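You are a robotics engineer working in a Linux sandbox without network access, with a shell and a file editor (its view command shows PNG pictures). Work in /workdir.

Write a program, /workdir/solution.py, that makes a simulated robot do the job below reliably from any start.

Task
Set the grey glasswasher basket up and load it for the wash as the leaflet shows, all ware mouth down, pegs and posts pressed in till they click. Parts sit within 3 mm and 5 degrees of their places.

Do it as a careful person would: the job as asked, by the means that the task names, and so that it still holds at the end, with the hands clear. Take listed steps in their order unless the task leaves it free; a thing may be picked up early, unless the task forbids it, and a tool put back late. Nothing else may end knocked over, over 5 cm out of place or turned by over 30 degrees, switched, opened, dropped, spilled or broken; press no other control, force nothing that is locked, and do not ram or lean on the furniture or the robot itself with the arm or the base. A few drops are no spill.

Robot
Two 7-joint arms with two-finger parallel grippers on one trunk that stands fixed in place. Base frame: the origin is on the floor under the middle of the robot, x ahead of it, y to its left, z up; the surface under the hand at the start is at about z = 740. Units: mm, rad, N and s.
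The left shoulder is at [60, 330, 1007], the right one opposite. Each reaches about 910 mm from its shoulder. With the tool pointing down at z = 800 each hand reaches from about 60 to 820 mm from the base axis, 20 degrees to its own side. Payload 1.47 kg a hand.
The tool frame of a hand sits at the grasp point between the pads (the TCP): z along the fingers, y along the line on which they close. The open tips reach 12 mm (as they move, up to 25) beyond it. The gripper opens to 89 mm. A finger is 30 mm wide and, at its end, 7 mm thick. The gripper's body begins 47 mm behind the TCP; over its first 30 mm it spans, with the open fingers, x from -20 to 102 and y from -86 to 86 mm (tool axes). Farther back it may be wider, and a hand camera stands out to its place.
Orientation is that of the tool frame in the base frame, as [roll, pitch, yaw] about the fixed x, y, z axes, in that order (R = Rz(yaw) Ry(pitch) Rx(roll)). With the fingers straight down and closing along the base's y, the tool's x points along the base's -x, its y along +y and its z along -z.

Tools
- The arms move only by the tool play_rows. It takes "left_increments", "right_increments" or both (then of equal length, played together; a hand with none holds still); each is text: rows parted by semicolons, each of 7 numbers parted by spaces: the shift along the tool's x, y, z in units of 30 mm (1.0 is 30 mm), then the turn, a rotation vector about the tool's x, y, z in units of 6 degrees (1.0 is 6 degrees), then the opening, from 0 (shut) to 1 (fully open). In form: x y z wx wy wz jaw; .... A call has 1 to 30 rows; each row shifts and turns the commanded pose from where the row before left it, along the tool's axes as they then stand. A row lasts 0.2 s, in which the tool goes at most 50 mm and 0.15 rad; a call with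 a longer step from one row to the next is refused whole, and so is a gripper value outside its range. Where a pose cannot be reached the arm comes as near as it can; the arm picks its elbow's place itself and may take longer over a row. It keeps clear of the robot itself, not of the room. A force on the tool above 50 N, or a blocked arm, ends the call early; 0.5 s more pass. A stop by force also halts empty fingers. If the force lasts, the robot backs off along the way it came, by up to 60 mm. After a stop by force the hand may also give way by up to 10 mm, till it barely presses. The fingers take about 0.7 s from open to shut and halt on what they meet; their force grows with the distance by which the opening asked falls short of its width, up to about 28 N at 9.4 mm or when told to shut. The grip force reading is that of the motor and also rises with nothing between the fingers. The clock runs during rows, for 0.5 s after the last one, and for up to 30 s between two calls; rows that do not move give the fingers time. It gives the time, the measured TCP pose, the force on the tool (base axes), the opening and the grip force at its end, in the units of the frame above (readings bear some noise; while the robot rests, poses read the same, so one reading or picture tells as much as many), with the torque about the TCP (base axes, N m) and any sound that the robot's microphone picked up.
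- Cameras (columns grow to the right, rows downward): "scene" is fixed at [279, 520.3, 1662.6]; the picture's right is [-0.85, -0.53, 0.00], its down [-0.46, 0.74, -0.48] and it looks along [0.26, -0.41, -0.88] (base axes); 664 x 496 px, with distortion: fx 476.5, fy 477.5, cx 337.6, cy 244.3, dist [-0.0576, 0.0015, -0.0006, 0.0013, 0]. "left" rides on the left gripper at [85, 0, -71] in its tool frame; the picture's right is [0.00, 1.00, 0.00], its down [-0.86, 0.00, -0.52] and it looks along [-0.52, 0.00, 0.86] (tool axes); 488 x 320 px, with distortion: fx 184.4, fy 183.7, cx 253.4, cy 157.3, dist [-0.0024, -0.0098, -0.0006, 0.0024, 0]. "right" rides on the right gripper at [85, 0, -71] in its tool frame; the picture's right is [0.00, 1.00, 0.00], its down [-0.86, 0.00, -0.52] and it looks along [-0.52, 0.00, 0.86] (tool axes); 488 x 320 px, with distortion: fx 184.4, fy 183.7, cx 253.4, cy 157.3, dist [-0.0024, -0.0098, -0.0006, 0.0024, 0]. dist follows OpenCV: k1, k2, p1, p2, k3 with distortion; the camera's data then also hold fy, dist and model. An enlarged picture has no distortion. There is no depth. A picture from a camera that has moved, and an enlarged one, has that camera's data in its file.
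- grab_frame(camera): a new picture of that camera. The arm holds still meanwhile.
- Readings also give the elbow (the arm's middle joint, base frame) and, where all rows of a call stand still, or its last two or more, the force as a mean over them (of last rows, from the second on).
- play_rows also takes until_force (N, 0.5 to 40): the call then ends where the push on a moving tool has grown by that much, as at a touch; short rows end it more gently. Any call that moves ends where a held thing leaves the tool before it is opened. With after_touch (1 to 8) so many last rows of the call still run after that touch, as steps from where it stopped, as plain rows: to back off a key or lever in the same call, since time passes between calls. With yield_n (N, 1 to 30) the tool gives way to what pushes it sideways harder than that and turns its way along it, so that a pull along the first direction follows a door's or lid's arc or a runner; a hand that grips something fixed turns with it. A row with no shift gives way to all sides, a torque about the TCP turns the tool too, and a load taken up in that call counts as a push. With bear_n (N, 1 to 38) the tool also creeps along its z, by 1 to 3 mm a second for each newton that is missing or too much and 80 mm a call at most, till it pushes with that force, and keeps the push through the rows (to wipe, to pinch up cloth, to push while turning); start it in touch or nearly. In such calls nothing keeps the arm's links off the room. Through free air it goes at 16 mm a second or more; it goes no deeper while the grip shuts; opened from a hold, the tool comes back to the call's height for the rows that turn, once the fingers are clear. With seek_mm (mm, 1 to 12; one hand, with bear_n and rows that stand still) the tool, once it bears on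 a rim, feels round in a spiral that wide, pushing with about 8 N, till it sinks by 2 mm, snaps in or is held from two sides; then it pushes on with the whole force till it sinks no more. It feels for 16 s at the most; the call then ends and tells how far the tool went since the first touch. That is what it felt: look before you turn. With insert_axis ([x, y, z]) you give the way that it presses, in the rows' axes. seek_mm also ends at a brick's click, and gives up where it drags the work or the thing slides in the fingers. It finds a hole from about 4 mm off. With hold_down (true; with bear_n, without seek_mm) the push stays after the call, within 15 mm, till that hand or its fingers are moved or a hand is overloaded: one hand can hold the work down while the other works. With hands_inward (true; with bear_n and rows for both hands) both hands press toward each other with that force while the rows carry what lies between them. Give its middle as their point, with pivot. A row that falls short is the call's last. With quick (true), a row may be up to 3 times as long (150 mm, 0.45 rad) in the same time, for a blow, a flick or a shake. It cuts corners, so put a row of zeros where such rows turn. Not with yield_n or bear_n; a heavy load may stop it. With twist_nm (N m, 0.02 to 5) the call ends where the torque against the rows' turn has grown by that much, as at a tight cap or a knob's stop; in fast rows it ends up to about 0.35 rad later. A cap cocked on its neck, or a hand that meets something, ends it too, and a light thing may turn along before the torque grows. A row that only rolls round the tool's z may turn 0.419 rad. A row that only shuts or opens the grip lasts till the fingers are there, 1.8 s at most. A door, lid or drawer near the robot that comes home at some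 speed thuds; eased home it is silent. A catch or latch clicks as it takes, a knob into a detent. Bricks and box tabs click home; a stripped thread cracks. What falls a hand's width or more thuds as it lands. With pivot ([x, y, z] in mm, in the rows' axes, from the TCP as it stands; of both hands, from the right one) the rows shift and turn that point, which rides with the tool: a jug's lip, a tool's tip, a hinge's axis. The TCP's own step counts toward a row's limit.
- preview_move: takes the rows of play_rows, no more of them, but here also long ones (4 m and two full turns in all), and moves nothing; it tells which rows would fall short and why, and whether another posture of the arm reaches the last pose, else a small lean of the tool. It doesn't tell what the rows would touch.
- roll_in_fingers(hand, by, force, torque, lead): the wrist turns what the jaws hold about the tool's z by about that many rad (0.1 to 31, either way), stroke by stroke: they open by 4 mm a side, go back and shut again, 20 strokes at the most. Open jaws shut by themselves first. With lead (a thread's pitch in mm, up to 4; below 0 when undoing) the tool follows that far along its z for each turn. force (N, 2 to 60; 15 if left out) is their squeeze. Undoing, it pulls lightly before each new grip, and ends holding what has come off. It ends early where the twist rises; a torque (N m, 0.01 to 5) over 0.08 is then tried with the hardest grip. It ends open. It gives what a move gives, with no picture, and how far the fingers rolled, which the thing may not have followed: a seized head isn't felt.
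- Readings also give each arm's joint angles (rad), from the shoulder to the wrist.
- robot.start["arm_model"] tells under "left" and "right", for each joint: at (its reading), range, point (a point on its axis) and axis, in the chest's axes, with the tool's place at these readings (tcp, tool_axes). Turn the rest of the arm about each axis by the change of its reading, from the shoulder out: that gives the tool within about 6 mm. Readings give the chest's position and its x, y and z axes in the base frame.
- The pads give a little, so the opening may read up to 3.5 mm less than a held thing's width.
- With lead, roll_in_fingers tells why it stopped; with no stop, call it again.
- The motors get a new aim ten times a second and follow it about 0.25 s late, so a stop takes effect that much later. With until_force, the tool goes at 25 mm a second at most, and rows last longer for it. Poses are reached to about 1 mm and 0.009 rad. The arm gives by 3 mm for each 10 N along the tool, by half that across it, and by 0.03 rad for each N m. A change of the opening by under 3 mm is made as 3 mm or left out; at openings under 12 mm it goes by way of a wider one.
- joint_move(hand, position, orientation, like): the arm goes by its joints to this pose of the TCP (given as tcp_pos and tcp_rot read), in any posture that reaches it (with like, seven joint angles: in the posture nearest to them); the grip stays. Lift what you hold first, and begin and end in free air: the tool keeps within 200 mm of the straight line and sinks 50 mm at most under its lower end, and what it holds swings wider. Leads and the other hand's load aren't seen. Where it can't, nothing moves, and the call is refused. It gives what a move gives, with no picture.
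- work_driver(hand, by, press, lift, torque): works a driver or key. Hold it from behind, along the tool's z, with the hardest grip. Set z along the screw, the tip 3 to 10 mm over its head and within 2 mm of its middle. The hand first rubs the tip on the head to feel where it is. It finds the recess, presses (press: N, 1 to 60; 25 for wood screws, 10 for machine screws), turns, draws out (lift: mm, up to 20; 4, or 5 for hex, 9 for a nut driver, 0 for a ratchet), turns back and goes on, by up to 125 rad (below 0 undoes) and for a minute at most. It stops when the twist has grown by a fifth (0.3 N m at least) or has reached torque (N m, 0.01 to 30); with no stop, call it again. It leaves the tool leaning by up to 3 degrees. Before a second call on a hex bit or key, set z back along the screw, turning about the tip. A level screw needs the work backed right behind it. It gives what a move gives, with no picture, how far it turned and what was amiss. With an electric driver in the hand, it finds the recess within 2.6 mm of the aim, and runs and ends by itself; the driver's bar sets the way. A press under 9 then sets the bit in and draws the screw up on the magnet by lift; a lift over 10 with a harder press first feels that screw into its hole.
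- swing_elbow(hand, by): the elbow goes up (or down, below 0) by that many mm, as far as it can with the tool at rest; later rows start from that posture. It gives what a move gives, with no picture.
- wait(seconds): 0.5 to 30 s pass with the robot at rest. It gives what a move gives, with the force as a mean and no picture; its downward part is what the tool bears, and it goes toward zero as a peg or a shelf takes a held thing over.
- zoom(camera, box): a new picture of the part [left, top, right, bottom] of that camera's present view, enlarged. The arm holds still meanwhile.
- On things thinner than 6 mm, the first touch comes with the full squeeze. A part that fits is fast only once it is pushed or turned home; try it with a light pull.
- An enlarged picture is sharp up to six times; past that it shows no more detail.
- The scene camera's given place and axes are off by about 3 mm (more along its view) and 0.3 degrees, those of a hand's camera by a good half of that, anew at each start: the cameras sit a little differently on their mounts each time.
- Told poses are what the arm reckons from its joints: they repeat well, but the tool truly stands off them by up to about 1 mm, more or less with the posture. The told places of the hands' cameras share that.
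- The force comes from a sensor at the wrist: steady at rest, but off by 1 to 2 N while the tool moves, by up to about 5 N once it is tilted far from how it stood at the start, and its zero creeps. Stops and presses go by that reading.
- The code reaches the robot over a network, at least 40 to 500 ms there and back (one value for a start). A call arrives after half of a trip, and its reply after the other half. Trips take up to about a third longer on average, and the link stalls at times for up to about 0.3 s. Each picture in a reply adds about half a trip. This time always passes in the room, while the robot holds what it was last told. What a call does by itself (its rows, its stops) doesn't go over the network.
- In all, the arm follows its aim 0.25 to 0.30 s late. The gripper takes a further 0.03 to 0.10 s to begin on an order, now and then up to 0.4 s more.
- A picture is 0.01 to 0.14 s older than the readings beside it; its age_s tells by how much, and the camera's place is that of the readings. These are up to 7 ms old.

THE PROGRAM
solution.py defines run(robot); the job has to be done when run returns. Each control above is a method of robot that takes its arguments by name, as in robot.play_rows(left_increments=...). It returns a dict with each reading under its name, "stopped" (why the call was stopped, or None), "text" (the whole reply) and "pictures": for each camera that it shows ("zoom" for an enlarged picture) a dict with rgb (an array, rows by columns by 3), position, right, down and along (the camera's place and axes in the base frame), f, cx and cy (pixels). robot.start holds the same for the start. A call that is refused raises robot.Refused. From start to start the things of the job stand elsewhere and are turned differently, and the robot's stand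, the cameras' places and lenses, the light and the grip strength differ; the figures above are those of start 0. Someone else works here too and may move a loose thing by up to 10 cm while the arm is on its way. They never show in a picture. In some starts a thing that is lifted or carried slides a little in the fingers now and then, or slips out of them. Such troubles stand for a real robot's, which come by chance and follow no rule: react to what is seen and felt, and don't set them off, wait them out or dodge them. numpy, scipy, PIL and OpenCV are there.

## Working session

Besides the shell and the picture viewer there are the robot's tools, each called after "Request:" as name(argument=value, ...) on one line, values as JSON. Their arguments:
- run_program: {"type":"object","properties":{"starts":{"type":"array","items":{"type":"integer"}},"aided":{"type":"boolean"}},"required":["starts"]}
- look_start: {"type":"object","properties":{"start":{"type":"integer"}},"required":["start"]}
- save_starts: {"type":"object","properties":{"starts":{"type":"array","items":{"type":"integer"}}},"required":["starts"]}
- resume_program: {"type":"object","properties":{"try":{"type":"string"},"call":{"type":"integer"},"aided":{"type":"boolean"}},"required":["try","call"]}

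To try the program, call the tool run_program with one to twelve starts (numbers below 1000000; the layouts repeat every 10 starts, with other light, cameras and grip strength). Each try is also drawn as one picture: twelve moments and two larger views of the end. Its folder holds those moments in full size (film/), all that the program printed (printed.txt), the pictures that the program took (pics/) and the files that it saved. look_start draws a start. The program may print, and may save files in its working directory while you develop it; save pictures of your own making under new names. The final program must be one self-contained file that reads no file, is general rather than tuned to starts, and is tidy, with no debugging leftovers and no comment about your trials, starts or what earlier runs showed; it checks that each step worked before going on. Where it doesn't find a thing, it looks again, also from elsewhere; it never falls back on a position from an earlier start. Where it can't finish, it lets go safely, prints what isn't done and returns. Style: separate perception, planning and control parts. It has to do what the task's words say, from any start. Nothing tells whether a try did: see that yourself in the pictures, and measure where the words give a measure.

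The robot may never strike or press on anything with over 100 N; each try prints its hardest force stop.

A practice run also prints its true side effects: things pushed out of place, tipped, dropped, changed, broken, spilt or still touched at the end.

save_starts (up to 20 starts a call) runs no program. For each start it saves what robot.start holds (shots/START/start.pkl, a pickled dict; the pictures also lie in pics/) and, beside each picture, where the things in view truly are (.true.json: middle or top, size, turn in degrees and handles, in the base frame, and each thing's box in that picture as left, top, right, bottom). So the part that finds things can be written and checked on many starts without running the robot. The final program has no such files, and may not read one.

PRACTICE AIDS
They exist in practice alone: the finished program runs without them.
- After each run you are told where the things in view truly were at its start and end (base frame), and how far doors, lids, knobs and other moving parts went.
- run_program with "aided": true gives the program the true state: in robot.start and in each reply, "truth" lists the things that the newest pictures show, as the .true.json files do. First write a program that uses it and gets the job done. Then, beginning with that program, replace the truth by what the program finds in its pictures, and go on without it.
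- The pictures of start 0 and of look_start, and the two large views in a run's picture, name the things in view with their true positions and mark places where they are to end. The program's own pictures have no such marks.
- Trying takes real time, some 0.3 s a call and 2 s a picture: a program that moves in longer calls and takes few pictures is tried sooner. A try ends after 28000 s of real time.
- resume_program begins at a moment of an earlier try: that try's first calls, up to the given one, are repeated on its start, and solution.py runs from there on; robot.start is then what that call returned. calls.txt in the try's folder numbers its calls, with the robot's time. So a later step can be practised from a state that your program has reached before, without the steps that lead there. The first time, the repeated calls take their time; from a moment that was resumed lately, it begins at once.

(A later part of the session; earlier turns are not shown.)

```bash
cd /workdir && cat src/30_perception.py
```

```text
# =============================================================================
# Perception
# =============================================================================

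HUES = {"red": (357, 13), "orange": (24, 13), "yellow": (45, 11), "green": (135, 45), "blue": (222, 25)}


def white_balance(pictures):
    """Channel gains that make the mostly grey room grey."""
    pixels = np.vstack([picture["rgb"][::3, ::3].reshape(-1, 3) for picture in pictures]).astype(float)
    pixels = pixels[(pixels.min(1) > 35) & (pixels.max(1) < 225)]
    if not len(pixels):
        return np.ones(3)
    return 1 / np.median(pixels / pixels.mean(1, keepdims=True), axis=0)


class View:
    """A picture, the camera that took it, and the parts of the robot that were in its way."""

    def __init__(self, picture, gains=np.ones(3), mount_error=np.zeros(3), blockers=()):
        self.rgb = (picture["rgb"] * gains).astype(np.float32)
        self.axes = unit([picture[key] for key in ("right", "down", "along")])
        self.eye = np.asarray(picture["position"], float) + mount_error @ self.axes
        self.focal = np.array([picture["f"], picture.get("fy", picture["f"])])
        self.centre = np.array([picture["cx"], picture["cy"]])
        self.lens = picture.get("dist")
        self.size = np.array(self.rgb.shape[1::-1])
        self.blockers = list(blockers)
        self._images = {}

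    def depth(self, points):
        return (points - self.eye) @ self.axes[2]

    def pixel_size(self, points):
        """Millimetres to a pixel at these points."""
        return np.maximum(self.depth(points), 1.0) / self.focal[0]

    def project(self, points):
        local = (points - self.eye) @ self.axes.T
        flat = np.clip(local[..., :2] / np.maximum(local[..., 2:], 1.0), -2, 2)
        if self.lens is not None:
            k1, k2, p1, p2, k3 = self.lens
            x, y = flat[..., 0], flat[..., 1]
            r2 = np.minimum(x * x + y * y, 3.0)
            gain = 1 + r2 * (k1 + r2 * (k2 + r2 * k3))
            flat = np.stack([x * gain + 2 * p1 * x * y + p2 * (r2 + 2 * x * x),
                             y * gain + p1 * (r2 + 2 * y * y) + 2 * p2 * x * y], -1)
        return flat * self.focal + self.centre

    def sees(self, points, blockers=(), margin=0.0):
        """Which points lie in the picture and are not hidden by the robot or the given solids."""
        pixels = self.project(points)
        seen = (self.depth(points) > 20) & ((pixels > 2) & (pixels < self.size - 3)).all(-1)
        for solid in self.blockers + list(blockers):
            seen &= ~solid.hides(self.eye, points, margin)
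        return seen

    @staticmethod
    def sample(image, pixels):
        return ndimage.map_coordinates(image, [pixels[..., 1], pixels[..., 0]], order=1, mode="nearest")

    def _cached(self, key, make):
        if key not in self._images:
            self._images[key] = make()
        return self._images[key]

    @cached_property
    def smooth(self):
        return cv2.GaussianBlur(self.rgb, (0, 0), 0.8)

    @cached_property
    def channels(self):
        return cv2.split(self.smooth)

    @cached_property
    def light(self):
        return np.log(self.smooth.mean(2) + 12)

    def likeness(self, colour):
        """An image that is high on things of this colour."""
        def make():
            if colour in ("light", "dark"):
                return self.light if colour == "light" else -self.light
            hue = cv2.cvtColor(self.smooth, cv2.COLOR_RGB2HSV)[..., 0]
            middle, width = HUES[colour]
            off = np.abs((hue - middle + 180) % 360 - 180) / width
            return self.saturation * np.clip((1.25 - off) * 2, 0, 1)
        return self._cached(("likeness", colour), make)

    @cached_property
    def saturation(self):
        top = self.smooth.max(2)
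        return (top - self.smooth.min(2)) / (top + 10)

    def blobs(self, colour, width):
        """An image that is high on patches of this colour that are about so many pixels wide."""
        narrow, wide = (int(np.clip(share * width, 3, 400)) | 1 for share in (0.45, 2.4))

        def make():
            image = self.likeness(colour)
            if colour == "dark":
                image = np.maximum(image, np.percentile(image, 30)) - np.maximum(self.saturation - 0.3, 0) * 2
            image = cv2.morphologyEx(image.astype(np.float32), cv2.MORPH_OPEN, np.ones((narrow, narrow), np.uint8))
            return cv2.morphologyEx(image, cv2.MORPH_TOPHAT, np.ones((wide, wide), np.uint8))
        return self._cached(("blobs", colour, wide), make)

    def mask(self, colour, pixel_size):
        """The pixels of this colour; dark means darker than what lies round a post."""
        def make():
            if colour != "dark":
                return self.likeness(colour) > 0.3
            span = int(np.clip(50 / pixel_size, 5, 400)) | 1
            grey = np.minimum(self.light, np.percentile(self.light, 70))
            around = cv2.morphologyEx(grey, cv2.MORPH_CLOSE, np.ones((span, span), np.uint8))
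            return (around - self.light > 0.3) & (self.saturation < 0.45)
        return self._cached(("mask", colour), make)

    def inset(self, colour, points):
        """How many millimetres inside the coloured area each point appears; negative outside."""
        sizes = self.pixel_size(points)

        def make():
            mask = self.mask(colour, float(np.median(sizes))).astype(np.uint8)
            mask = cv2.morphologyEx(mask, cv2.MORPH_CLOSE, np.ones((3, 3), np.uint8))
            return (cv2.distanceTransform(mask, cv2.DIST_L2, 5) - cv2.distanceTransform(1 - mask, cv2.DIST_L2, 5)
                    - (mask - np.float32(0.5)))
        return self.sample(self._cached(("inset", colour), make), self.project(points)) * sizes

    def from_above(self, image, xs, ys, z):
        """The image laid flat on a level plane, and where the plane is in sight."""
        points = lattice(xs, ys, [z]).reshape(len(xs), len(ys), 3)
        return self.sample(image, self.project(points)), self.sees(points)


# --- Fitting a shape to the edges in pictures --------------------------------

def outline(view, thing):
    """Points on the thing's visible edges, with their outward normals in the picture."""
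    if thing.kind.marks is not None:
        points = carry(thing.pose, thing.kind.marks[0])
        outward = thing.kind.marks[1] @ thing.pose[:3, :3].T
        pixels = view.project(points)
        along = view.project(points + 0.1 * np.cross(thing.axis, outward)) - pixels
        normals = unit(along[:, ::-1] * (1, -1))
        return points, normals * np.sign(((view.project(points + 0.1 * outward) - pixels) * normals).sum(1))[:, None]
    hulls = []
    for piece in thing.kind.pieces:
        corners = carry(thing.pose, piece)
        pixels = view.project(corners)
        order = cv2.convexHull(pixels.astype(np.float32), returnPoints=False)[:, 0]
        hulls.append((corners[order], pixels[order]))
    all_points, all_normals = [], []
    for corners, pixels in hulls:
        ways = np.roll(corners, -1, 0) - corners
        sides = np.roll(pixels, -1, 0) - pixels
        lengths = np.linalg.norm(sides, axis=1) * view.pixel_size(corners)
        spacing = np.clip(lengths.sum() / 150, 1.0, 2.0)
        ends = np.cumsum(lengths)
        places = np.arange(spacing / 2, ends[-1], spacing)
        side = np.searchsorted(ends, places)
        points = corners[side] + ways[side] * (1 - (ends[side] - places) / lengths[side])[:, None]
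        normals = unit(sides[side, ::-1] * (1, -1))
        normals *= np.sign(((pixels[side] - pixels.mean(0)) * normals).sum(1))[:, None]
        probes = view.project(points) + normals * (0.7 / view.pixel_size(points))[:, None]
        keep = np.ones(len(points), bool)
        for _, other in hulls:
            if other is not pixels:
                keep &= ~inside_hull(other, probes)
        all_points.append(points[keep])
        all_normals.append(normals[keep])
    return np.vstack(all_points), np.vstack(all_normals)


def inside_hull(hull, pixels):
    sides = np.roll(hull, -1, 0) - hull
    ways = pixels[:, None] - hull
    turns = sides[:, 0] * ways[..., 1] - sides[:, 1] * ways[..., 0]
    return (turns >= 0).all(1) | (turns <= 0).all(1)


def find_edges(view, thing, reach, blockers):
    """Look across the outline for the true edges.

    Returns the outline points in sight, their normals, how far outside of each
    the edge lies (mm), and how clear it is (0 to 1).
    """
    points, normals = outline(view, thing)
    seen = view.sees(points, blockers, 0.3)
    points, normals = points[seen], normals[seen]
    if not len(points):
        return points, normals, np.zeros(0), np.zeros(0)
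    sizes = view.pixel_size(points)
    span = max(reach / np.median(sizes), 2.0)
    stride = max(0.5, span / 24)
    lag = max(1, round(1.0 / stride))
    steps = np.arange(-np.ceil(span / stride) - lag, np.ceil(span / stride) + lag + 1) * stride
    pixels = view.project(points)[:, None] + normals[:, None] * steps[:, None]

    def drop(image):
        profile = view.sample(image, pixels)
        return profile[:, :-2 * lag] - profile[:, 2 * lag:]

    colour = thing.kind.colour
    slope = drop(view.likeness(colour))
    if colour in HUES:
        slope = slope + 0.4 * np.abs(drop(view.light)) * (slope > 0.01)
    else:
        slope = np.maximum(slope, -0.4 * slope)
    steps = steps[lag:-lag]
    each = np.arange(len(points))
    best = (slope * (1 - 0.4 * (steps / steps[-1]) ** 2)).argmax(1)
    clear = np.clip((slope[each, best] - 0.02) / 0.06, 0, 1) * (best > 0) * (best < len(steps) - 1)
    # Blur leaves an edge in place only in the plain colour values, so these give its exact place.
    change = np.stack([drop(channel) for channel in view.channels], -1)
    change = (change * unit(change[each, best])[:, None]).sum(-1)
    best = (change * (np.abs(steps - steps[best, None]) <= max(1.6, stride))).argmax(1)
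    weights = np.maximum(change - 0.6 * change[each, best, None], 0)
    weights *= np.abs(steps - steps[best, None]) <= max(1.6, stride)
    return points, normals, (weights * steps).sum(1) / np.maximum(weights.sum(1), 1e-9) * sizes, clear


SURE = 0.65         # the share of an outline that has to be found for a thing to count as seen
LOOSE = (20, 20, 20, 0.5, 0.5, 0.5)
LEVEL = (20, 20, 20, 1e-4, 1e-4, 0.5)
RESTING = (20, 20, 0.1, 1e-4, 1e-4, 0.5)


def fit(thing, views, freedom=LOOSE, frame=np.eye(3), reaches=(4, 3, 2, 1.2, 0.8), blockers=()):
    """Move a thing till its outline lies on the edges in all views.

    `freedom` tells how far it may be off in shift and turn along the axes of
    `frame`. The score of the result is the share of its outline found.
    """
    pivot, pose = thing.middle, thing.pose
    stiffness, gone = np.diag(1 / np.square(freedom)), np.zeros(6)
    for reach in reaches:
        rows, targets, weights, scales = [], [], [], []
        for view in views:
            points, normals, offsets, clear = find_edges(view, Thing(thing.kind, pose), reach, blockers)
            if not len(points):
                continue
            pixels, sizes = view.project(points), view.pixel_size(points)
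            slopes = np.column_stack([((view.project(points + 0.1 * axis) - pixels) * normals).sum(1)
                                      for axis in np.eye(3)]) * (10 * sizes[:, None])
            rows.append(np.hstack([slopes @ frame, np.cross(points - pivot, slopes) @ frame]))
            targets.append(offsets)
            weights.append(clear * min(1.0, 120 / len(points)) / (0.6 + 4 * sizes ** 2))
            scales.append(np.maximum(reach / 3, 0.7 * sizes))
        if not rows:
            return Thing(thing.kind, pose, 0.0)
        rows, targets, weights, scales = map(np.concatenate, (rows, targets, weights, scales))
        step = np.zeros(6)
        for widen in (3, 1.5, 1, 1):
            robust = weights / (1 + ((rows @ step - targets) / (widen * scales)) ** 2) ** 2
            step = np.linalg.solve(rows.T * robust @ rows + stiffness, rows.T * robust @ targets - stiffness @ gone)
        spin = turn(frame @ step[3:])
        pose = make_pose(pivot + frame @ step[:3] + spin @ (pose[:3, 3] - pivot), spin @ pose[:3, :3])
        pivot, gone = pivot + frame @ step[:3], gone + step
    result = Thing(thing.kind, pose)
    result.score = support(result, views, blockers)
    return result


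def support(thing, views, blockers=()):
    """The share of the outline in sight that has a clear edge close by."""
    found, total = 0.0, 0
    for view in views:
        points, _, offsets, clear = find_edges(view, thing, 2.5, blockers)
        found += (clear * (np.abs(offsets) < 0.8 + 0.6 * view.pixel_size(points))).sum()
        total += len(points)
    return found / max(total, 25)


SHIFT_ONLY = (10, 10, 10, 1e-5, 1e-5, 1e-5)


def measure_mount(view, tool):
    """How far the camera stands off its told place, in its own axes, judged by the open fingers."""
    told = OPEN_FINGERS.at(tool)
    view.blockers = []
    seen = fit(told, [view], SHIFT_ONLY, reaches=(4, 3, 2, 1.2, 0.8, 0.6))
    return view.axes @ (told.pose - seen.pose)[:3, 3] if seen.score > 0.75 else None


def register(view, landmark, blockers):
    """Shift the view so that it agrees with the landmark; tells whether the landmark is there."""
    seen = fit(landmark, [view], (2, 2, 0.7, 1e-5, 1e-5, 1e-5), view.axes.T, (3, 2, 1.2, 0.8), blockers)
    shift = (landmark.pose - seen.pose)[:3, 3]
    if seen.score < 0.55 or np.linalg.norm(shift) > 3.5:
        return False
    view.eye = view.eye + shift
    return True


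def find_in_hand(guess, tool, views, blockers):
    """A held thing, which may have slid or swung between the pads; None if it can't be made out."""
    pads = tool @ make_pose(Z * 12)
    best = Thing(guess.kind, guess.pose, 0.0)
    for swing, aside, along in itertools.product((0, -0.2, 0.2, -0.45, 0.45), (0, -8, 8), (0, 8, -8, 16)):
        start = guess.at(pads @ make_pose((aside, 0, along), turn(Y * swing)) @ inverse(pads))
        seen = fit(start, views, (8, 1.5, 8, 0.05, 0.3, 0.05), tool[:3, :3], (5, 4, 3, 2, 1.2, 0.8), blockers)
        best = max(best, seen, key=lambda thing: thing.score)
        if best.score > SURE:
            return best
    return best if best.score > 0.5 else None


# --- Finding things without a guess ------------------------------------------

def match_marks(kind, views, xs, ys, heights, yaws, step=2.0):
    """Search level planes for the light rims of the basket or the holder."""
    points, outward = kind.marks
    half = int(np.abs(points[:, :2]).max() * 1.5 / step) + 2
    xs, ys = (np.arange(low - half * step, high + half * step, step) for low, high in (xs, ys))
    best = (-np.inf, None)
    for z in heights:
        total, count = np.zeros((len(xs), len(ys)), np.float32), 1e-3
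        for view in views:
            flat, seen = view.from_above(view.light, xs, ys, z + points[:, 2].max())
            ridges = cv2.morphologyEx(flat, cv2.MORPH_TOPHAT, np.ones((5, 5), np.uint8))
            total, count = total + np.minimum(ridges, 0.4) * seen, count + seen
        ridges = (total / count).astype(np.float32)
        for yaw in yaws:
            template = np.zeros((2 * half + 1, 2 * half + 1), np.float32)
            for inset, weight in ((2.3, 1), (-2.5, -1)):
                cells = np.rint((points - inset * outward) @ turn(Z * yaw).T / step).astype(int) + half
                np.add.at(template, (cells[:, 0], cells[:, 1]), weight / len(points))
            response = cv2.matchTemplate(ridges, template, cv2.TM_CCORR)
            i, j = np.unravel_index(response.argmax(), response.shape)
            if response[i, j] > best[0]:
                best = (response[i, j], make_pose((xs[i + half], ys[j + half], z), turn(Z * yaw)))
    return Thing(kind, best[1])


def find_dividers(kind, views, xs, ys, top):
    """Dividers that stand with their upper edge at the given height, best first."""
    xs, ys = np.arange(*xs, 1.5), np.arange(*ys, 1.5)
    votes = np.ones((len(xs), len(ys)))
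    counts = np.zeros_like(votes)
    for view in views:
        flat, seen = view.from_above(view.likeness(kind.colour), xs, ys, top - 1)
        votes = np.where(seen, np.minimum(votes, flat), votes)
        counts += seen
    mask = cv2.dilate(((votes > 0.2) & (counts > 0)).astype(np.uint8), np.ones((5, 5), np.uint8))
    labels, count = ndimage.label(mask)
    length = 2 * kind.solids[0].half[0]
    found = []
    for label in range(1, count + 1):
        cells = np.argwhere(labels == label)
        points = np.column_stack([xs[cells[:, 0]], ys[cells[:, 1]]])
        middle, size, angle = cv2.minAreaRect(points.astype(np.float32))
        if not (0.7 * length < max(size) < 1.3 * length and min(size) < 45):
            continue
        axes = turn(Z * (angle + (90 if size[1] > size[0] else 0)) * DEG)
        guesses = [Thing(kind, make_pose(np.array([*middle, top]) + axes[:, 1] * aside, axes))
                   for aside in np.arange(-min(size) / 2, min(size) / 2 + 1, 4)]
        found.append(max((fit(guess, views, (20, 20, 1, 0.01, 0.005, 0.5), axes, (6, 4, 2, 1.2))
                          for guess in guesses), key=lambda thing: thing.score))
    return sorted((thing for thing in found if thing.score > 0.45), key=lambda thing: -thing.score)


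def holder_under(dividers, views):
    """The holder, from the dividers that stand in it: the long ones in its first two pairs of clips."""
    guesses = []
    for divider in dividers:
        axes = turn(Z * (yaw_of(divider.pose) % np.pi - np.pi / 2))
        for x in (0, 50) if divider.kind is LONG_DIVIDER else (100, 150):
            guesses.append(make_pose(divider.pose[:3, 3] - Z * DIVIDER_HEIGHT - x * axes[:, 0], axes))
    blockers = [solid for divider in dividers for solid in divider.solids]
    agreed = max(guesses, key=lambda pose: sum(pose_gap(pose, other)[0] < 12 for other in guesses))
    return fit(Thing(HOLDER, agreed), views, (3, 3, 0.1, 1e-4, 1e-4, 0.01), reaches=(3, 2, 1.5), blockers=blockers)


def spine(kind):
    """Heights and radii of a row of balls that fill a round thing."""
    length, stem_radius = kind.stem or (0, 0)
    heights = np.linspace(0, kind.height, 9)[1:-1]
    radii = np.minimum(kind.radius_at(heights), np.minimum(heights, kind.height - heights))
    if length:
        heights = np.r_[-length * 0.8, -length * 0.45, heights]
        radii = np.r_[length * 0.2, stem_radius, radii]
    return heights, radii


def spread_directions(tilts, spacing):
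    """Unit vectors at the given angles from the vertical."""
    return np.vstack([circle(np.sin(tilt), max(1, int(2 * np.pi * np.sin(tilt) / spacing)), np.cos(tilt))
                      for tilt in np.multiply(tilts, DEG)])


LYING_OR_STANDING = spread_directions([0, 70, 90, 110, 180], 10 * DEG)
ANY_DIRECTION = spread_directions(range(0, 181, 15), 15 * DEG)


def misfit(kind, views, points, radii, blockers=()):
    """How far balls at these points stick out of the kind's colour, and how many views see them."""
    total, count = np.zeros(points.shape[:-1]), np.zeros(points.shape[:-1])
    for view in views:
        seen = view.sees(points, blockers)
        out = np.clip(radii - view.inset(kind.colour, points), 0, 1.2 * kind.radius) / kind.radius
        total, count = total + seen * out ** 2, count + seen
    return np.where(count > 0, total / np.maximum(count, 1), 0.15), count


def coloured_share(thing, views, blockers=()):
    """How much of the thing's length shows its colour."""
    heights, _ = spine(thing.kind)
    points = thing.pose[:3, 3] + heights[:, None] * thing.axis
    inside = np.concatenate([(view.inset(thing.kind.colour, points) > 0)[view.sees(points, blockers)]
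                             for view in views])
    return inside.mean() if len(inside) else 0.0


def blob_strength(views, colour, width, points, blockers=()):
    """How plainly the views agree on a patch of this colour and width at the points, and how many see them."""
    strengths = np.full((len(views), len(points)), np.inf)
    for strength, view in zip(strengths, views):
        seen = view.sees(points, blockers)
        if seen.any():
            image = view.blobs(colour, width / np.median(view.pixel_size(points[seen])))
            strength[seen] = view.sample(image, view.project(points[seen]))
    count = np.isfinite(strengths).sum(0)
    weakest = np.sort(strengths, 0)[:2]
    weakest = np.where(np.isfinite(weakest), weakest, 0).mean(0)
    return np.where(count > 0, weakest, 0), count


def find_round(kind, views, xs, ys, heights, directions, freedom=LOOSE, tries=8, blockers=(), taken=()):
    """Pegs, posts or ware with their middles in the given ranges and outside the taken solids, best first."""
    step = kind.radius / 4
    seeds = lattice(np.arange(*xs, step), np.arange(*ys, step), heights)
    seeds = seeds[np.any([view.inset(kind.colour, seeds) > 0.3 * kind.radius for view in views], 0)]
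    seeds = seeds[clearance(seeds, taken) > 0.3 * kind.radius]
    if not len(seeds):
        return []
    along, radii = spine(kind)
    strength = blob_strength(views, kind.colour, 2 * kind.radius, seeds, blockers)[0]
    strength *= np.clip(1 - 2 * misfit(kind, views, seeds, radii.max(), blockers)[0], 0, 1)
    seeds = seeds[np.argsort(-strength)[:(strength > 0.08).sum()]]
    slides = kind.height / 2 + np.linspace(-1, 1, 11) * (kind.height / 2 - 0.6 * kind.radius)
    reaches = np.array([4, 3, 2, 1.2, 0.8]) * (kind.radius / 10) ** 0.6
    found = []
    for _ in range(tries):
        if not len(seeds):
            break
        gaps = np.linalg.norm(seeds[:, :2] - seeds[0, :2], axis=1)
        nearby = seeds[gaps < 2.5 * step][:8]
        origins = (nearby[:, None, None] - slides[:, None, None] * directions).reshape(-1, 3)
        axes = np.tile(directions, (len(nearby) * len(slides), 1))
        middles = origins[:, 2] + axes[:, 2] * kind.height / 2
        keep = (middles > min(heights) - 2) & (middles < max(heights) + 2)
        origins, axes = origins[keep], axes[keep]
        costs = misfit(kind, views, origins[:, None] + along[:, None] * axes[:, None], radii, blockers)[0].mean(1)
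        trials = []
        while len(trials) < 4 and costs.min() < 0.2:
            k = costs.argmin()
            trials.append(fit(Thing(kind, make_pose(origins[k], axes_along(axes[k]))), views, freedom,
                              reaches=reaches, blockers=blockers))
            trials[-1].score *= coloured_share(trials[-1], views, blockers)
            costs[(axes @ axes[k] > 0.85) & (np.linalg.norm(origins - origins[k], axis=1) < kind.radius)] = np.inf
        best = max(trials, key=lambda thing: thing.score, default=None)
        spent = gaps < kind.radius
        if best is not None and best.score > 0.4:
            spent |= clearance(seeds, best.solids) < 0.3 * kind.radius
            found.append(best)
        seeds = seeds[~spent]
    return without_overlaps(found)


def find_leaflet(views, xs, ys, table):
    """The leaflet as a leaning slab, from the bright edge along its foot."""
    xs, ys = np.arange(*xs, 3.0), np.arange(*ys, 3.0)
    total, count = 0, 0
    for view in views:
        flat, seen = view.from_above(view.light, xs, ys, table)
        seen = seen[:-4] & seen[4:]
        total, count = total + seen * (flat[4:] - flat[:-4] > 0.3), count + seen
    cells = np.argwhere(total > 0.6 * count)
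    points = np.column_stack([xs[cells[:, 0]] + 6, ys[cells[:, 1]], np.full(len(cells), table)])
    best = (200, None)
    for yaw in np.arange(-25, 25.1, 1.0) * DEG:
        local = points @ turn(Z * yaw)
        counts, edges = np.histogram(local[:, 0], np.arange(0, 1500, 3))
        counts = np.convolve(counts, np.ones(3), "same")
        if counts.max() > best[0]:
            ahead = edges[counts.argmax()] + 1.5
            aside = np.sort(local[np.abs(local[:, 0] - ahead) < 5, 1])
            dense = aside[:-40][aside[40:] - aside[:-40] < 60]
            if len(dense):
                best = (counts.max(), make_pose(turn(Z * yaw) @ (ahead, dense[0], table), turn(Z * yaw)))
    if best[1] is None:
        return []
    return [Solid.box((-3, 60), (-8, 600), (0, 310)).at(best[1] @ make_pose(axes=turn(Y * LEAFLET_LEAN)))]


def find_clutter(views, xs, ys, table):
    """Pillars under the red and blue things beside the work: hose plugs, and canisters with their caps."""
    points = lattice(np.arange(*xs, 6.0), np.arange(*ys, 6.0), table + np.arange(8, 150, 8.0))
    pillars = []
    for colour in ("red", "blue"):
        spots = points
        for view in views:
            spots = spots[~view.sees(spots) | (view.inset(colour, spots) > 2)]
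        strength, count = blob_strength(views, colour, 18, spots)
        spots = spots[(strength > 0.3) & (count >= 3)]
        while len(spots):
            x, y, top = spots[spots[:, 2].argmax()]
            radius = 48 if top > table + 70 else 10
            pillars.append(Solid.rod(x, y, (table, top), radius))
            spots = spots[np.hypot(spots[:, 0] - x, spots[:, 1] - y) > radius]
    return pillars


def without_overlaps(things):
    """The best-scoring things that do not stand in each other."""
    kept = []
    for thing in sorted(things, key=lambda thing: -thing.score):
        core = thing.pose[:3, 3] + spine(thing.kind)[0][:, None] * thing.axis
        if all(clearance(core, other.solids).min() > 0.3 * thing.kind.radius for other in kept):
            kept.append(thing)
    return kept
```

```bash
cd /workdir && cat src/40_kinematics.py src/50_planning.py
```

```text
# =============================================================================
# Planning: what the arms reach
# =============================================================================

class Chain:
    """The joints of one arm, from the model that the robot tells at the start."""

    WRIST_BACK = 247.0     # from the TCP back to the level of the sixth joint
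    WRIST_ASIDE = 76.0     # from the tool's axis to the sixth joint
    LONGEST = 628.0        # from the shoulder to the sixth joint, a little short of stretched

    def __init__(self, start, side):
        model = start["arm_model"][side]
        chest = make_pose(start["chest position"], np.transpose(start["chest axes"]))
        self.zero = np.array(model["at"])
        self.low, self.high = np.transpose(model["range"])
        self.points = carry(chest, model["point"])
        self.axes = unit(np.array(model["axis"]) @ chest[:3, :3].T)
        self.tool = chest @ make_pose(model["tcp"], Rotation.from_matrix(np.transpose(model["tool_axes"])).as_matrix())
        self.shoulder = self.points[0]
        self.base_sense = np.sign(self.axes[0, 2])

    def forward(self, joints):
        """The tool's pose and the Jacobian, whose shifts count in units of 300 mm."""
        pose, points, axes = np.eye(4), [], []
        for point, axis, angle in zip(self.points, self.axes, joints - self.zero):
            points.append(carry(pose, point))
            axes.append(pose[:3, :3] @ axis)
            spin = turn(axis * angle)
            pose = pose @ make_pose(point - spin @ point, spin)
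        pose = pose @ self.tool
        return pose, np.vstack([np.cross(axes, pose[:3, 3] - points).T / 300, np.transpose(axes)])

    def approach(self, joints, goal, rounds, level_elbow=False):
        """Joint angles nearer to the goal, with no regard to the last joint's range."""
        for _ in range(rounds):
            pose, jacobian = self.forward(joints)
            error = np.r_[(goal[:3, 3] - pose[:3, 3]) / 300, rotvec_of(goal[:3, :3] @ pose[:3, :3].T)]
            if level_elbow:
                jacobian, error = np.vstack([jacobian, np.eye(7)[2]]), np.r_[error, -joints[2]]
            if np.abs(error).max() < 5e-4:
                return joints, True
            step = jacobian.T @ np.linalg.solve(jacobian @ jacobian.T + 2e-4 * np.eye(len(error)), error)
            joints = joints + step * min(1, 0.5 / np.abs(step).max())
            joints[:6] = np.clip(joints[:6], self.low[:6] + 0.03, self.high[:6] - 0.03)
        return joints, False

    def posture(self, goal):
        """Elbow-up joint angles for a tool pose, or None if it is out of easy reach."""
        if self.slack(goal) < 0:
            return None
        wrist = goal[:3, 3] - self.WRIST_BACK * goal[:3, 2] - self.shoulder
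        joints = np.array([self.base_sense * np.arctan2(wrist[1], wrist[0]), 0.3, 0, 1.6, 0, 1.2, 0])
        start = self.forward(joints)[0]
        for pose in blend(start, goal, 0.5, 300):
            joints, _ = self.approach(joints, pose, 2, True)
        joints, reached = self.approach(joints, goal, 15, True)
        joints[6] = (joints[6] + np.pi) % (2 * np.pi) - np.pi
        easy = abs(joints[6]) < self.high[6] - 0.35 and joints[5] > 0.2 and joints[3] < 2.65 and abs(joints[4]) < 2.2
        return joints if reached and easy else None

    def slack(self, tools):
        """Roughly by how much the arm could still stretch at these tool poses."""
        along = tools[..., :3, 2]
        way = self.shoulder - (tools[..., :3, 3] - self.WRIST_BACK * along)
        across = way - along * (way * along).sum(-1, keepdims=True)
        return self.LONGEST - np.linalg.norm(way - self.WRIST_ASIDE * unit(across), axis=-1)

    def winding(self, joints, start, goal):
        """The extra roll (none or a full turn) that keeps the last joint in range on the way."""
        for pose in blend(start, goal, 0.3, 100):
            joints, _ = self.approach(joints, pose, 3)
        pose, jacobian = self.forward(joints)
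        return -2 * np.pi * np.round(joints[6] / (2 * np.pi)) * np.sign(jacobian[3:, 6] @ pose[:3, 2])


def swing_and_roll(start, goal):
    """Split the turn between two poses into a swing of the tool's z and a roll about it."""
    swing = unit(np.cross(start[:3, 2], goal[:3, 2])) * angle_between(start[:3, 2], goal[:3, 2])
    rest = (turn(swing) @ start[:3, :3]).T @ goal[:3, :3]
    return swing, np.arctan2(rest[1, 0], rest[0, 0])


def blend(start, goal, angle_step, step, extra_roll=0.0, eased=False):
    """Poses from the start (left out) to the goal, no farther apart than the steps."""
    swing, roll = swing_and_roll(start, goal)
    roll += extra_roll
    way = goal[:3, 3] - start[:3, 3]
    length = max(np.linalg.norm(way) / step, np.hypot(np.linalg.norm(swing), roll) / angle_step, 1e-3)
    strides = np.ones(int(np.ceil(length)))
    if eased and length > 1:
        strides = np.r_[0.35, 0.7, np.ones(int(np.ceil(max(length - 2.1, 0)))), 0.7, 0.35]
    return [make_pose(start[:3, 3] + share * way, turn(share * swing) @ start[:3, :3] @ turn(share * roll * Z))
            for share in np.cumsum(strides) / strides.sum()]


# =============================================================================
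# Planning: the scene, grasps, views and routes
# =============================================================================

@dataclass(eq=False)
class Place:
    """Where the leaflet wants a thing."""
    name: str
    kind: Kind
    pose: np.ndarray        # in the basket's frame
    entry: float            # how far over its seat the thing is free of the basket
    thing: Thing = None     # what has been put there


def leaflet_places():
    """The places in the order of the leaflet's steps."""
    places = [Place(f"{name} long divider", LONG_DIVIDER, make_pose((x, 0, 4), turn(Z * np.pi / 2)), 42)
              for name, x in (("far", 35), ("near", -35))]
    places += [Place(f"{name} cross divider", CROSS_DIVIDER, make_pose((0, y, 4)), 46)
               for name, y in (("left", 37), ("right", -37))]
    places += [Place(kind.name, kind, make_pose((x, y, 0)), 12) for kind, (x, y) in zip(PEGS, PEG_SOCKETS)]
    places += [Place(f"{name} {kind.name}", kind, make_pose((x, y, -BASKET_DEPTH)), 46)
               for kind, x in zip(WARE, (70, 0, -70)) for name, y in (("right", -74), ("middle", 0), ("left", 74))]
    places += [Place(f"{'far' if x > 0 else 'near'} {'left' if y > 0 else 'right'} post", POST, make_pose((x, y, 0)), 14)
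               for x, y in POST_SOCKETS]
    return places


class Scene:
    """What is known of the table and the things on it."""

    def __init__(self):
        self.basket = None
        self.holder = None
        self.fixtures = []      # solids of the leaflet and other bystanders
        self.loose = []
        self.places = leaflet_places()

    @property
    def table(self):
        return self.basket.pose[2, 3] - BASKET_HEIGHT

    @property
    def placed(self):
        return [place.thing.at(self.basket.pose) for place in self.places if place.thing]

    def seat(self, place):
        return self.basket.pose @ place.pose

    def span(self, xs, ys):
        """Ranges of x and y, given relative to the basket."""
        return np.add(xs, self.basket.pose[0, 3]), np.add(ys, self.basket.pose[1, 3])

    def solids(self, without=None):
        """Everything that a hand may run into, or that may hide something."""
        if self.basket is None:
            return []
        things = [self.basket] + [self.holder] * (self.holder is not None) + self.loose
        things += [place.thing.at(self.basket.pose) for place in self.places if place.thing and place is not without]
        top = Solid.box((0, 1500), (-1500, 1500), (self.table - 60, self.table - FLOOR_GIVE))
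        return [top] + self.fixtures + [solid for thing in things if thing is not without for solid in thing.solids]


def cheapest(options, extra_cost):
    """The least total cost among (cost, option) pairs, and its option; extra costs are never negative."""
    best = (np.inf, None)
    for cost, option in sorted(options, key=lambda pair: pair[0]):
        if cost >= best[0]:
            break
        cost += extra_cost(option)
        if cost < best[0]:
            best = (cost, option)
    return best


def shortfall(value, wanted, least):
    """No cost at the wanted value, a cost of one at the least that will do, and no way below it."""
    return np.inf if value < least else max(0.0, (wanted - value) / (wanted - least))


# --- Room for the hand -------------------------------------------------------

@lru_cache(maxsize=None)
def finger_points(opening):
    return np.vstack([solid.skin(4.5) for solid in finger_solids(opening)])


@lru_cache(maxsize=None)
def body_points(opening):
    return np.vstack([solid.skin(16) for solid in body_solids(opening) + [CAMERA_SOLID]])


def least_gap(points, solids, enough):
    """The least distance of the points from the solids, as far as it is less than enough."""
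    middle = (points.min(0) + points.max(0)) / 2
    reach = np.linalg.norm(points - middle, axis=1).max()
    for solid in solids:
        if np.linalg.norm(solid.pose[:3, 3] - middle) - solid.extent < reach + enough:
            enough = min(enough, solid.distance(points).min())
    return enough


def room(tool, opening, solids, enough=20.0):
    """The gap that the hand leaves; its body counts as somewhat thicker than it is."""
    opening = round(opening)
    gap = least_gap(carry(tool, finger_points(opening)), solids, enough)
    return gap if gap < 0 else least_gap(carry(tool, body_points(opening)), solids, gap + 5) - 5


def backed(tool, distance):
    return shifted(tool, -distance * tool[:3, 2])


def reach_cost(chain, tool):
    cost = 0.6 * shortfall(chain.slack(tool), 15, 0)
    joints = chain.posture(tool) if np.isfinite(cost) else None
    if joints is None:
        return np.inf
    return cost + 0.04 * joints[6] ** 2 + 0.05 * joints[4] ** 2 + max(0.0, 0.6 - joints[5])


def lean_cost(tool):
    """Prefers a hand that points down and closes level."""
    return 1.5 * np.arccos(np.clip(-tool[2, 2], -1, 1)) ** 2 + 6 * tool[2, 1] ** 2


# --- Grasps ------------------------------------------------------------------

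@dataclass(eq=False)
class Grasp:
    tool: np.ndarray        # the tool's pose in the thing's frame
    width: float
    cost: float
    play: float = 12.0      # by how much the jaws open wider

    @property
    def opening(self):
        return min(self.width + self.play, FULL_OPENING)

    def spun(self, angle):
        return Grasp(make_pose(axes=turn(Z * angle)) @ self.tool, self.width, self.cost, self.play)


def top_grasps(kind):
    """Grasps from above, as fit for putting the thing in its place."""
    if kind.profile is None:
        half = kind.solids[0].half[0]
        return [Grasp(make_pose((along, 0, -depth), turn(X * lean * DEG) @ pointing_down(0, pitch * DEG))
                      @ make_pose((0, 0, -tip_reach(3))), 3.0,
                      (along / 70) ** 2 + (pitch / 30) ** 2 + abs(lean) / 2 + (20 - depth) / 20, 16.0)
                for along in np.linspace(20 - half, half - 20, 7) for pitch in (0, -12, 12, -24, 24)
                for lean, depth in ((0, 20), (-3, 15), (3, 15), (-6, 12), (6, 12), (-10, 10), (10, 10))]
    grasps = []
    for cover, cost in {22: ((17, 0), (13, 0.4)), 56: ((28, 0), (20, 0.4))}.get(kind.height, ((24, 0), (17, 0.5))):
        width = 2 * kind.radius_at(kind.height - cover)
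        for pitch in np.array([0, -12, 12, -24, 24, -36, 36]) * DEG:
            tool = make_pose(Z * (kind.height - cover), pointing_down(0, pitch))
            tool = tool @ make_pose((-8 * np.sin(pitch), 0, -tip_reach(width)))
            grasps += [Grasp(tool, width, cost + 2 * pitch ** 2 + extra, play) for play, extra in ((12, 0), (7, 0.5))]
    return grasps


def side_grasps(kind):
    """Grasps across a round thing that lies on its side, near its foot where that may be."""
    grasps = []
    for pitch, sense in itertools.product(np.arange(-60, 61, 15) * DEG, (1, -1)):
        axes = np.column_stack([sense * Z, sense * Y, -X]) @ turn(Y * pitch)
        for on_stem in ([False, True] if kind.stem and abs(pitch) < 20 * DEG else [False]):
            width = 2 * (kind.stem[1] if on_stem else kind.radius)
            pad = lattice(np.linspace(-14.5, 14.5, 30), [0], tip_reach(width) - np.arange(37)) @ axes.T
            for depth in {3.5, kind.radius * 0.55, min(kind.radius - 3, 14)}:
                offset = -depth - pad[:, 0].min()
                touching = pad[np.abs(pad[:, 0] + offset) < 0.8, 2]
                foot = -kind.stem[0] + 1.5 if on_stem else 0
                if on_stem:
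                    shifts = [-3.5 - pad[np.abs(pad[:, 0] + offset) < kind.radius, 2].max()]
                else:
                    shifts = np.r_[7, np.arange(14, kind.height + 15, 8)] - touching.max()
                for shift in shifts:
                    ends = np.clip([touching.min() + shift, touching.max() + shift], foot, kind.height - 4)
                    cost = 0.8 * shortfall(np.ptp(ends), min(kind.height / 3, 16), 5.5) + max(0, 6 - depth) / 5
                    cost += (0.02 * max(0, abs(ends.mean() - 0.4 * kind.height) - 12)) ** 2 + 0.15 * (sense < 0)
                    if np.isfinite(cost):
                        grasps += [Grasp(make_pose((offset, 0, shift), axes), width, cost + extra, play)
                                   for play, extra in ((13, 0), (6, 0.5))]
    return grasps


def end_grasps(kind):
    """Grasps of a peg or post by its two ends, which leave the hand free to lean."""
    if not kind.stem:
        return []
    width = kind.height + kind.stem[0]
    return [Grasp(make_pose(Z * (kind.height - width / 2), np.column_stack([-sense * Y, sense * Z, -X]))
                  @ make_pose((aside, 0, 4.5 - tip_reach(width))), width, 0.8 + extra, play)
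            for aside in (0, -10, 10) for sense in (1, -1) for play, extra in ((12, 0), (6, 0.5))]


def spins(kind, step=15):
    """The turns about its own z that leave a thing looking the same."""
    return np.arange(0, 360, 180 if kind.profile is None else step) * DEG


def nearest_twin(thing, pose):
    """Of the poses in which the thing looks the same, the one that is turned most like the given pose."""
    twins = [thing.pose @ make_pose(axes=turn(Z * spin)) for spin in spins(thing.kind)]
    twin = max(twins, key=lambda twin: np.trace(twin[:3, :3].T @ pose[:3, :3]))
    return twin if thing.kind.profile is None else twin @ make_pose(axes=turn(Z * swing_and_roll(twin, pose)[1]))


def grasp_cost(chain, tool, grasp, solids, way_in):
    """What it costs to bring the open hand in along the given way, and to close it."""
    gap = least_gap(carry(tool, finger_points(round(grasp.opening))), solids, 4)
    for pose, opening in [(tool, grasp.width)] + [(shifted(tool, share * way_in), grasp.opening)
                                                  for share in (0, 0.2, 0.5, 1)]:
        if gap < 0.8:
            return np.inf
        gap = room(pose, opening, solids, gap)
    if gap < 0.8 or chain.slack(shifted(tool, way_in)) < -8:
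        return np.inf
    return 1.5 * shortfall(gap, 4, 0.8) + reach_cost(chain, tool)


def plan_place(chain, scene, place, grasp):
    """The cost and the tool pose for seating a thing that is held so."""
    seat, solids = scene.seat(place), scene.solids(place)
    tools = [seat @ grasp.spun(spin).tool for spin in spins(place.kind)]
    options = [(0.6 * shortfall(chain.slack(tool), 15, 0) + 0.1 * (1 - tool[0, 0]), tool) for tool in tools]
    return cheapest([(cost, tool) for cost, tool in options if tool[2, 2] < -0.6],
                    lambda tool: grasp_cost(chain, tool, grasp, solids, Z * (place.entry + 10)))


def placing_grasps(chain, scene, place):
    """The grasps from above with which this arm can seat the thing, with that cost added."""
    grasps = []
    for grasp in sorted(top_grasps(place.kind), key=lambda grasp: grasp.cost):
        if place.kind.profile is not None and grasps and grasp.cost > min(other.cost for other in grasps) + 0.9:
            break
        grasp.cost += plan_place(chain, scene, place, grasp)[0]
        if np.isfinite(grasp.cost):
            grasps.append(grasp)
    return grasps


def takeovers(held, grasps, kind):
    """The (cost, grasp) pairs with which the other hand finds room beside the hand that holds a thing."""
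    giver = [solid.at(held.tool) for opening in (held.width, held.opening) for solid in finger_solids(opening)]
    giver += [solid.at(held.tool) for solid in body_solids(held.opening) + [CAMERA_SOLID]]
    pairs = []
    for grasp in grasps:
        for spun in (grasp.spun(spin) for spin in spins(kind, 30) + yaw_of(held.tool @ make_pose(axes=turn(Z * np.pi / 2)))):
            gap = least_gap(carry(spun.tool, finger_points(round(spun.width))), giver, 4)
            if gap > 1:
                apart = least_gap(carry(spun.tool, body_points(round(spun.opening))), giver, 30)
                pairs.append((spun.cost + shortfall(gap, 4, 1) + shortfall(apart, 30, 12), spun))
    return [(cost, grasp) for cost, grasp in pairs if np.isfinite(cost)]


HANDOVER_COST = 1.5
DETOUR_COST = 5.0


def plan_pick(chain, other_chain, scene, thing, place):
    """The cost and the grasp for picking a thing up on its way to its place.

    A thing that stands is taken from above and goes straight there. One that
    lies is taken across and handed over. Where that can't be done, it is taken
    in any way, to be laid down at a better spot.
    """
    kind, solids = thing.kind, scene.solids(thing)
    direct = placing_grasps(chain, scene, place) if thing.axis[2] > 0.7 else []
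    indirect = side_grasps(kind) + end_grasps(kind) if kind.profile is not None else []
    onward = placing_grasps(other_chain, scene, place) if indirect else []
    options = []
    for grasp in direct + indirect:
        for spun in (grasp.spun(spin) for spin in spins(kind, 10)):
            tool = thing.pose @ spun.tool
            if tool[2, 2] < -0.45 and chain.slack(tool) > 0:
                cost = spun.cost + lean_cost(tool) + 0.1 * (1 - tool[0, 0]) + HANDOVER_COST * (grasp not in direct)
                options.append((cost, (spun, grasp)))
    known = {}

    def extra_cost(option):
        spun, grasp = option
        tool = thing.pose @ spun.tool
        cost = grasp_cost(chain, tool, spun, solids, -APPROACH * tool[:3, 2])
        if np.isfinite(cost) and grasp not in direct:
            if grasp not in known:
                known[grasp] = min([cost for cost, _ in takeovers(grasp, onward, kind)] + [DETOUR_COST])
            cost += known[grasp]
        return cost

    cost, option = cheapest(options, extra_cost)
    return cost, option and option[0]


def plan_handover(giver, taker, scene, place, held):
    """The thing's pose for passing it between the hands, and the taker's grasp; None if there is no way."""
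    pairs = sorted(takeovers(held, placing_grasps(taker, scene, place), place.kind), key=lambda pair: pair[0])[:24]
    solids = scene.solids()
    towards = np.sign(taker.shoulder[1])
    options = []
    for x, y, height in lattice((440, 520), (-120, 0, 120), (150, 210)):
        for lean, heading in lattice((30, 50, 70), (60, 90, 120, 150)) * DEG:
            axis = turn(Z * towards * heading) @ turn(Y * lean) @ Z
            level = make_pose((x, y, scene.table + height), axes_along(axis, Z))
            for spin in spins(place.kind, 30) - np.arctan2(*-held.tool[1::-1, 2]):
                pose = level @ make_pose(axes=turn(Z * spin))
                if (pose @ held.tool)[2, 2] < -0.3:
                    cost = height / 300 + abs(y + towards * 120) / 400 + abs(heading - 100 * DEG) / 3
                    cost += 0.3 * (lean_cost(pose @ held.tool) + 1.5 * lean ** 2)
                    options += [(cost + more, (pose, grasp)) for more, grasp in pairs]
    known = {}

    def hand_cost(chain, tool, opening):
        cost = shortfall(room(tool, opening, solids, 40), 40, 20)
        return cost + reach_cost(chain, tool) if np.isfinite(cost) else cost

    def extra_cost(option):
        pose, grasp = option
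        if id(pose) not in known:
            known[id(pose)] = hand_cost(giver, pose @ held.tool, held.opening)
        return known[id(pose)] + (hand_cost(taker, pose @ grasp.tool, grasp.opening)
                                  if np.isfinite(known[id(pose)]) else 0)

    return cheapest(options, extra_cost)[1]


def plan_lay_down(chain, scene, load, held):
    """The tool pose for laying a thing down, as it is held, on a free spot within easy reach."""
    spots = lattice(np.arange(-170, -139, 30), np.arange(-90, 91, 45), [-BASKET_HEIGHT])
    spots = list(carry(scene.basket.pose, spots))
    if scene.holder:
        spots += list(carry(scene.holder.pose, lattice(np.arange(25, 126, 25), (-25, 0, 25), [0])))
    solids = scene.solids()
    flat = abs(load.axis[2]) < 0.7
    level = unit(load.axis * (1, 1, 0)) if flat else Z * np.sign(load.axis[2])
    axes = turn(unit(np.cross(load.axis, level)) * angle_between(load.axis, level)) @ load.pose[:3, :3]
    surface = np.vstack([solid.skin(6) for solid in load.kind.solids])
    options = []
    for spot, yaw in itertools.product(spots, np.arange(0, 360, 30) * DEG):
        pose = make_pose(spot, turn(Z * yaw) @ axes)
        points = carry(pose, surface)
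        pose = shifted(pose, spot - (*points[:, :2].mean(0), points[:, 2].min()))
        cost = shortfall(least_gap(carry(pose, surface), [solid for solid in solids if solid.top > spot[2] + 3], 30), 30, 8)
        options.append((cost + (spot[2] < scene.table + 2) + 0.2 * abs(pose[1, 2]), pose @ held.tool))
    return cheapest(options, lambda tool: grasp_cost(chain, shifted(tool, 1.5 * Z), held, solids, 60 * Z))[1]


# --- Views and routes --------------------------------------------------------

SIGHT_LINE = unit([-0.42, 0, 0.9])     # in the tool frame, from the camera out over the fingertips


def plan_view(chain, tool, opening, solids, points, distance, direction_cost, screens=()):
    """A tool pose from which its camera sees the points, given the cost of each line of sight."""
    target = points.mean(0)
    sight_axes = axes_along(SIGHT_LINE)
    options = []
    for direction in -spread_directions(range(0, 76, 15), 20 * DEG):
        seen = np.ones(len(points), bool)
        for solid in screens:
            seen &= ~solid.hides(target - distance * direction, points)
        cost = direction_cost(direction) + 3 * (1 - seen.mean())
        for yaw, farther in itertools.product(np.arange(0, 360, 30) * DEG, (1, 1.25)):
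            axes = axes_along(direction, turn(Z * yaw) @ X) @ sight_axes.T
            pose = make_pose(target - farther * distance * direction - axes @ CAMERA_PLACE, axes)
            if chain.slack(pose) > 0 and pose[2, 2] < -0.1:
                turning = np.linalg.norm(rotvec_of(tool[:3, :3].T @ axes))
                options.append((cost + 0.1 * lean_cost(pose) + 0.1 * turning + 2 * (farther - 1), pose))

    def extra_cost(pose):
        cost = shortfall(room(pose, opening, solids, 45), 45, 25)
        return cost + reach_cost(chain, pose) if np.isfinite(cost) else cost

    return cheapest(options, extra_cost)[1]


def side_view(load, tool):
    """The cost of each line of sight for watching a held thing: low, and across that of the hand's own camera."""
    if load.kind.profile is None:
        return lambda direction: 3 * (0.7 - min(abs(direction @ tool[:3, 1]), 0.7)) + 0.5 * (direction[2] + 0.5) ** 2
    own = load.middle - carry(tool, CAMERA_PLACE)
    return lambda direction: 1.5 * (direction @ unit(own)) ** 2 + 3 * (direction[2] + 0.4) ** 2


def within_reach(chain, tool):
    """The pose, drawn towards the shoulder if the arm would fall short of it."""
    inward = unit((chain.shoulder - tool[:3, 3]) * (1, 1, 0))
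    return shifted(tool, inward * 1.1 * max(0.0, -4 - chain.slack(tool)))


def plan_route(chain, joints, start, goal, opening, held, solids, safe_height):
    """Tool poses, one to a row, that lead clear of everything to the goal."""
    cargo = np.vstack([solid.skin(8) for solid in held.solids]) if held else finger_points(round(opening))
    extent = np.vstack([cargo, body_points(round(opening))])

    def gap(tool):
        return least_gap(carry(tool, cargo), solids, room(tool, opening, solids, 15))

    def lifted(tool, height):
        return shifted(tool, Z * max(0.0, height - carry(tool, extent)[:, 2].min()))

    wanted = min(gap(start), gap(goal)) - 2
    extra_roll = chain.winding(joints, start, goal)
    distance, angle = pose_gap(start, goal)
    heights = [-np.inf] if distance + 60 * (angle + abs(extra_roll)) < 130 else []
    heights += [safe_height + 35 * k for k in range(5)]
    best = (-np.inf, None)
    for height in heights:
        up, over = lifted(start, height), lifted(goal, height)
        legs = [blend(start, up, 0.14, 30, eased=True), blend(up, over, 0.14, 38, extra_roll, eased=True),
                blend(over, goal, 0.14, 30, eased=True)]
        legs[1] = [lifted(pose, height) for pose in legs[1]]
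        poses = [pose for leg, needed in zip(legs, (up[2, 3] > start[2, 3], True, over[2, 3] > goal[2, 3]))
                 if needed for pose in leg]
        poses = [within_reach(chain, pose) for pose in poses[:-1]] + [goal]
        least = min(gap(pose) for pose in poses)
        if least > best[0]:
            best = (least, poses)
        if least >= wanted:
            break
    return best[1]
```

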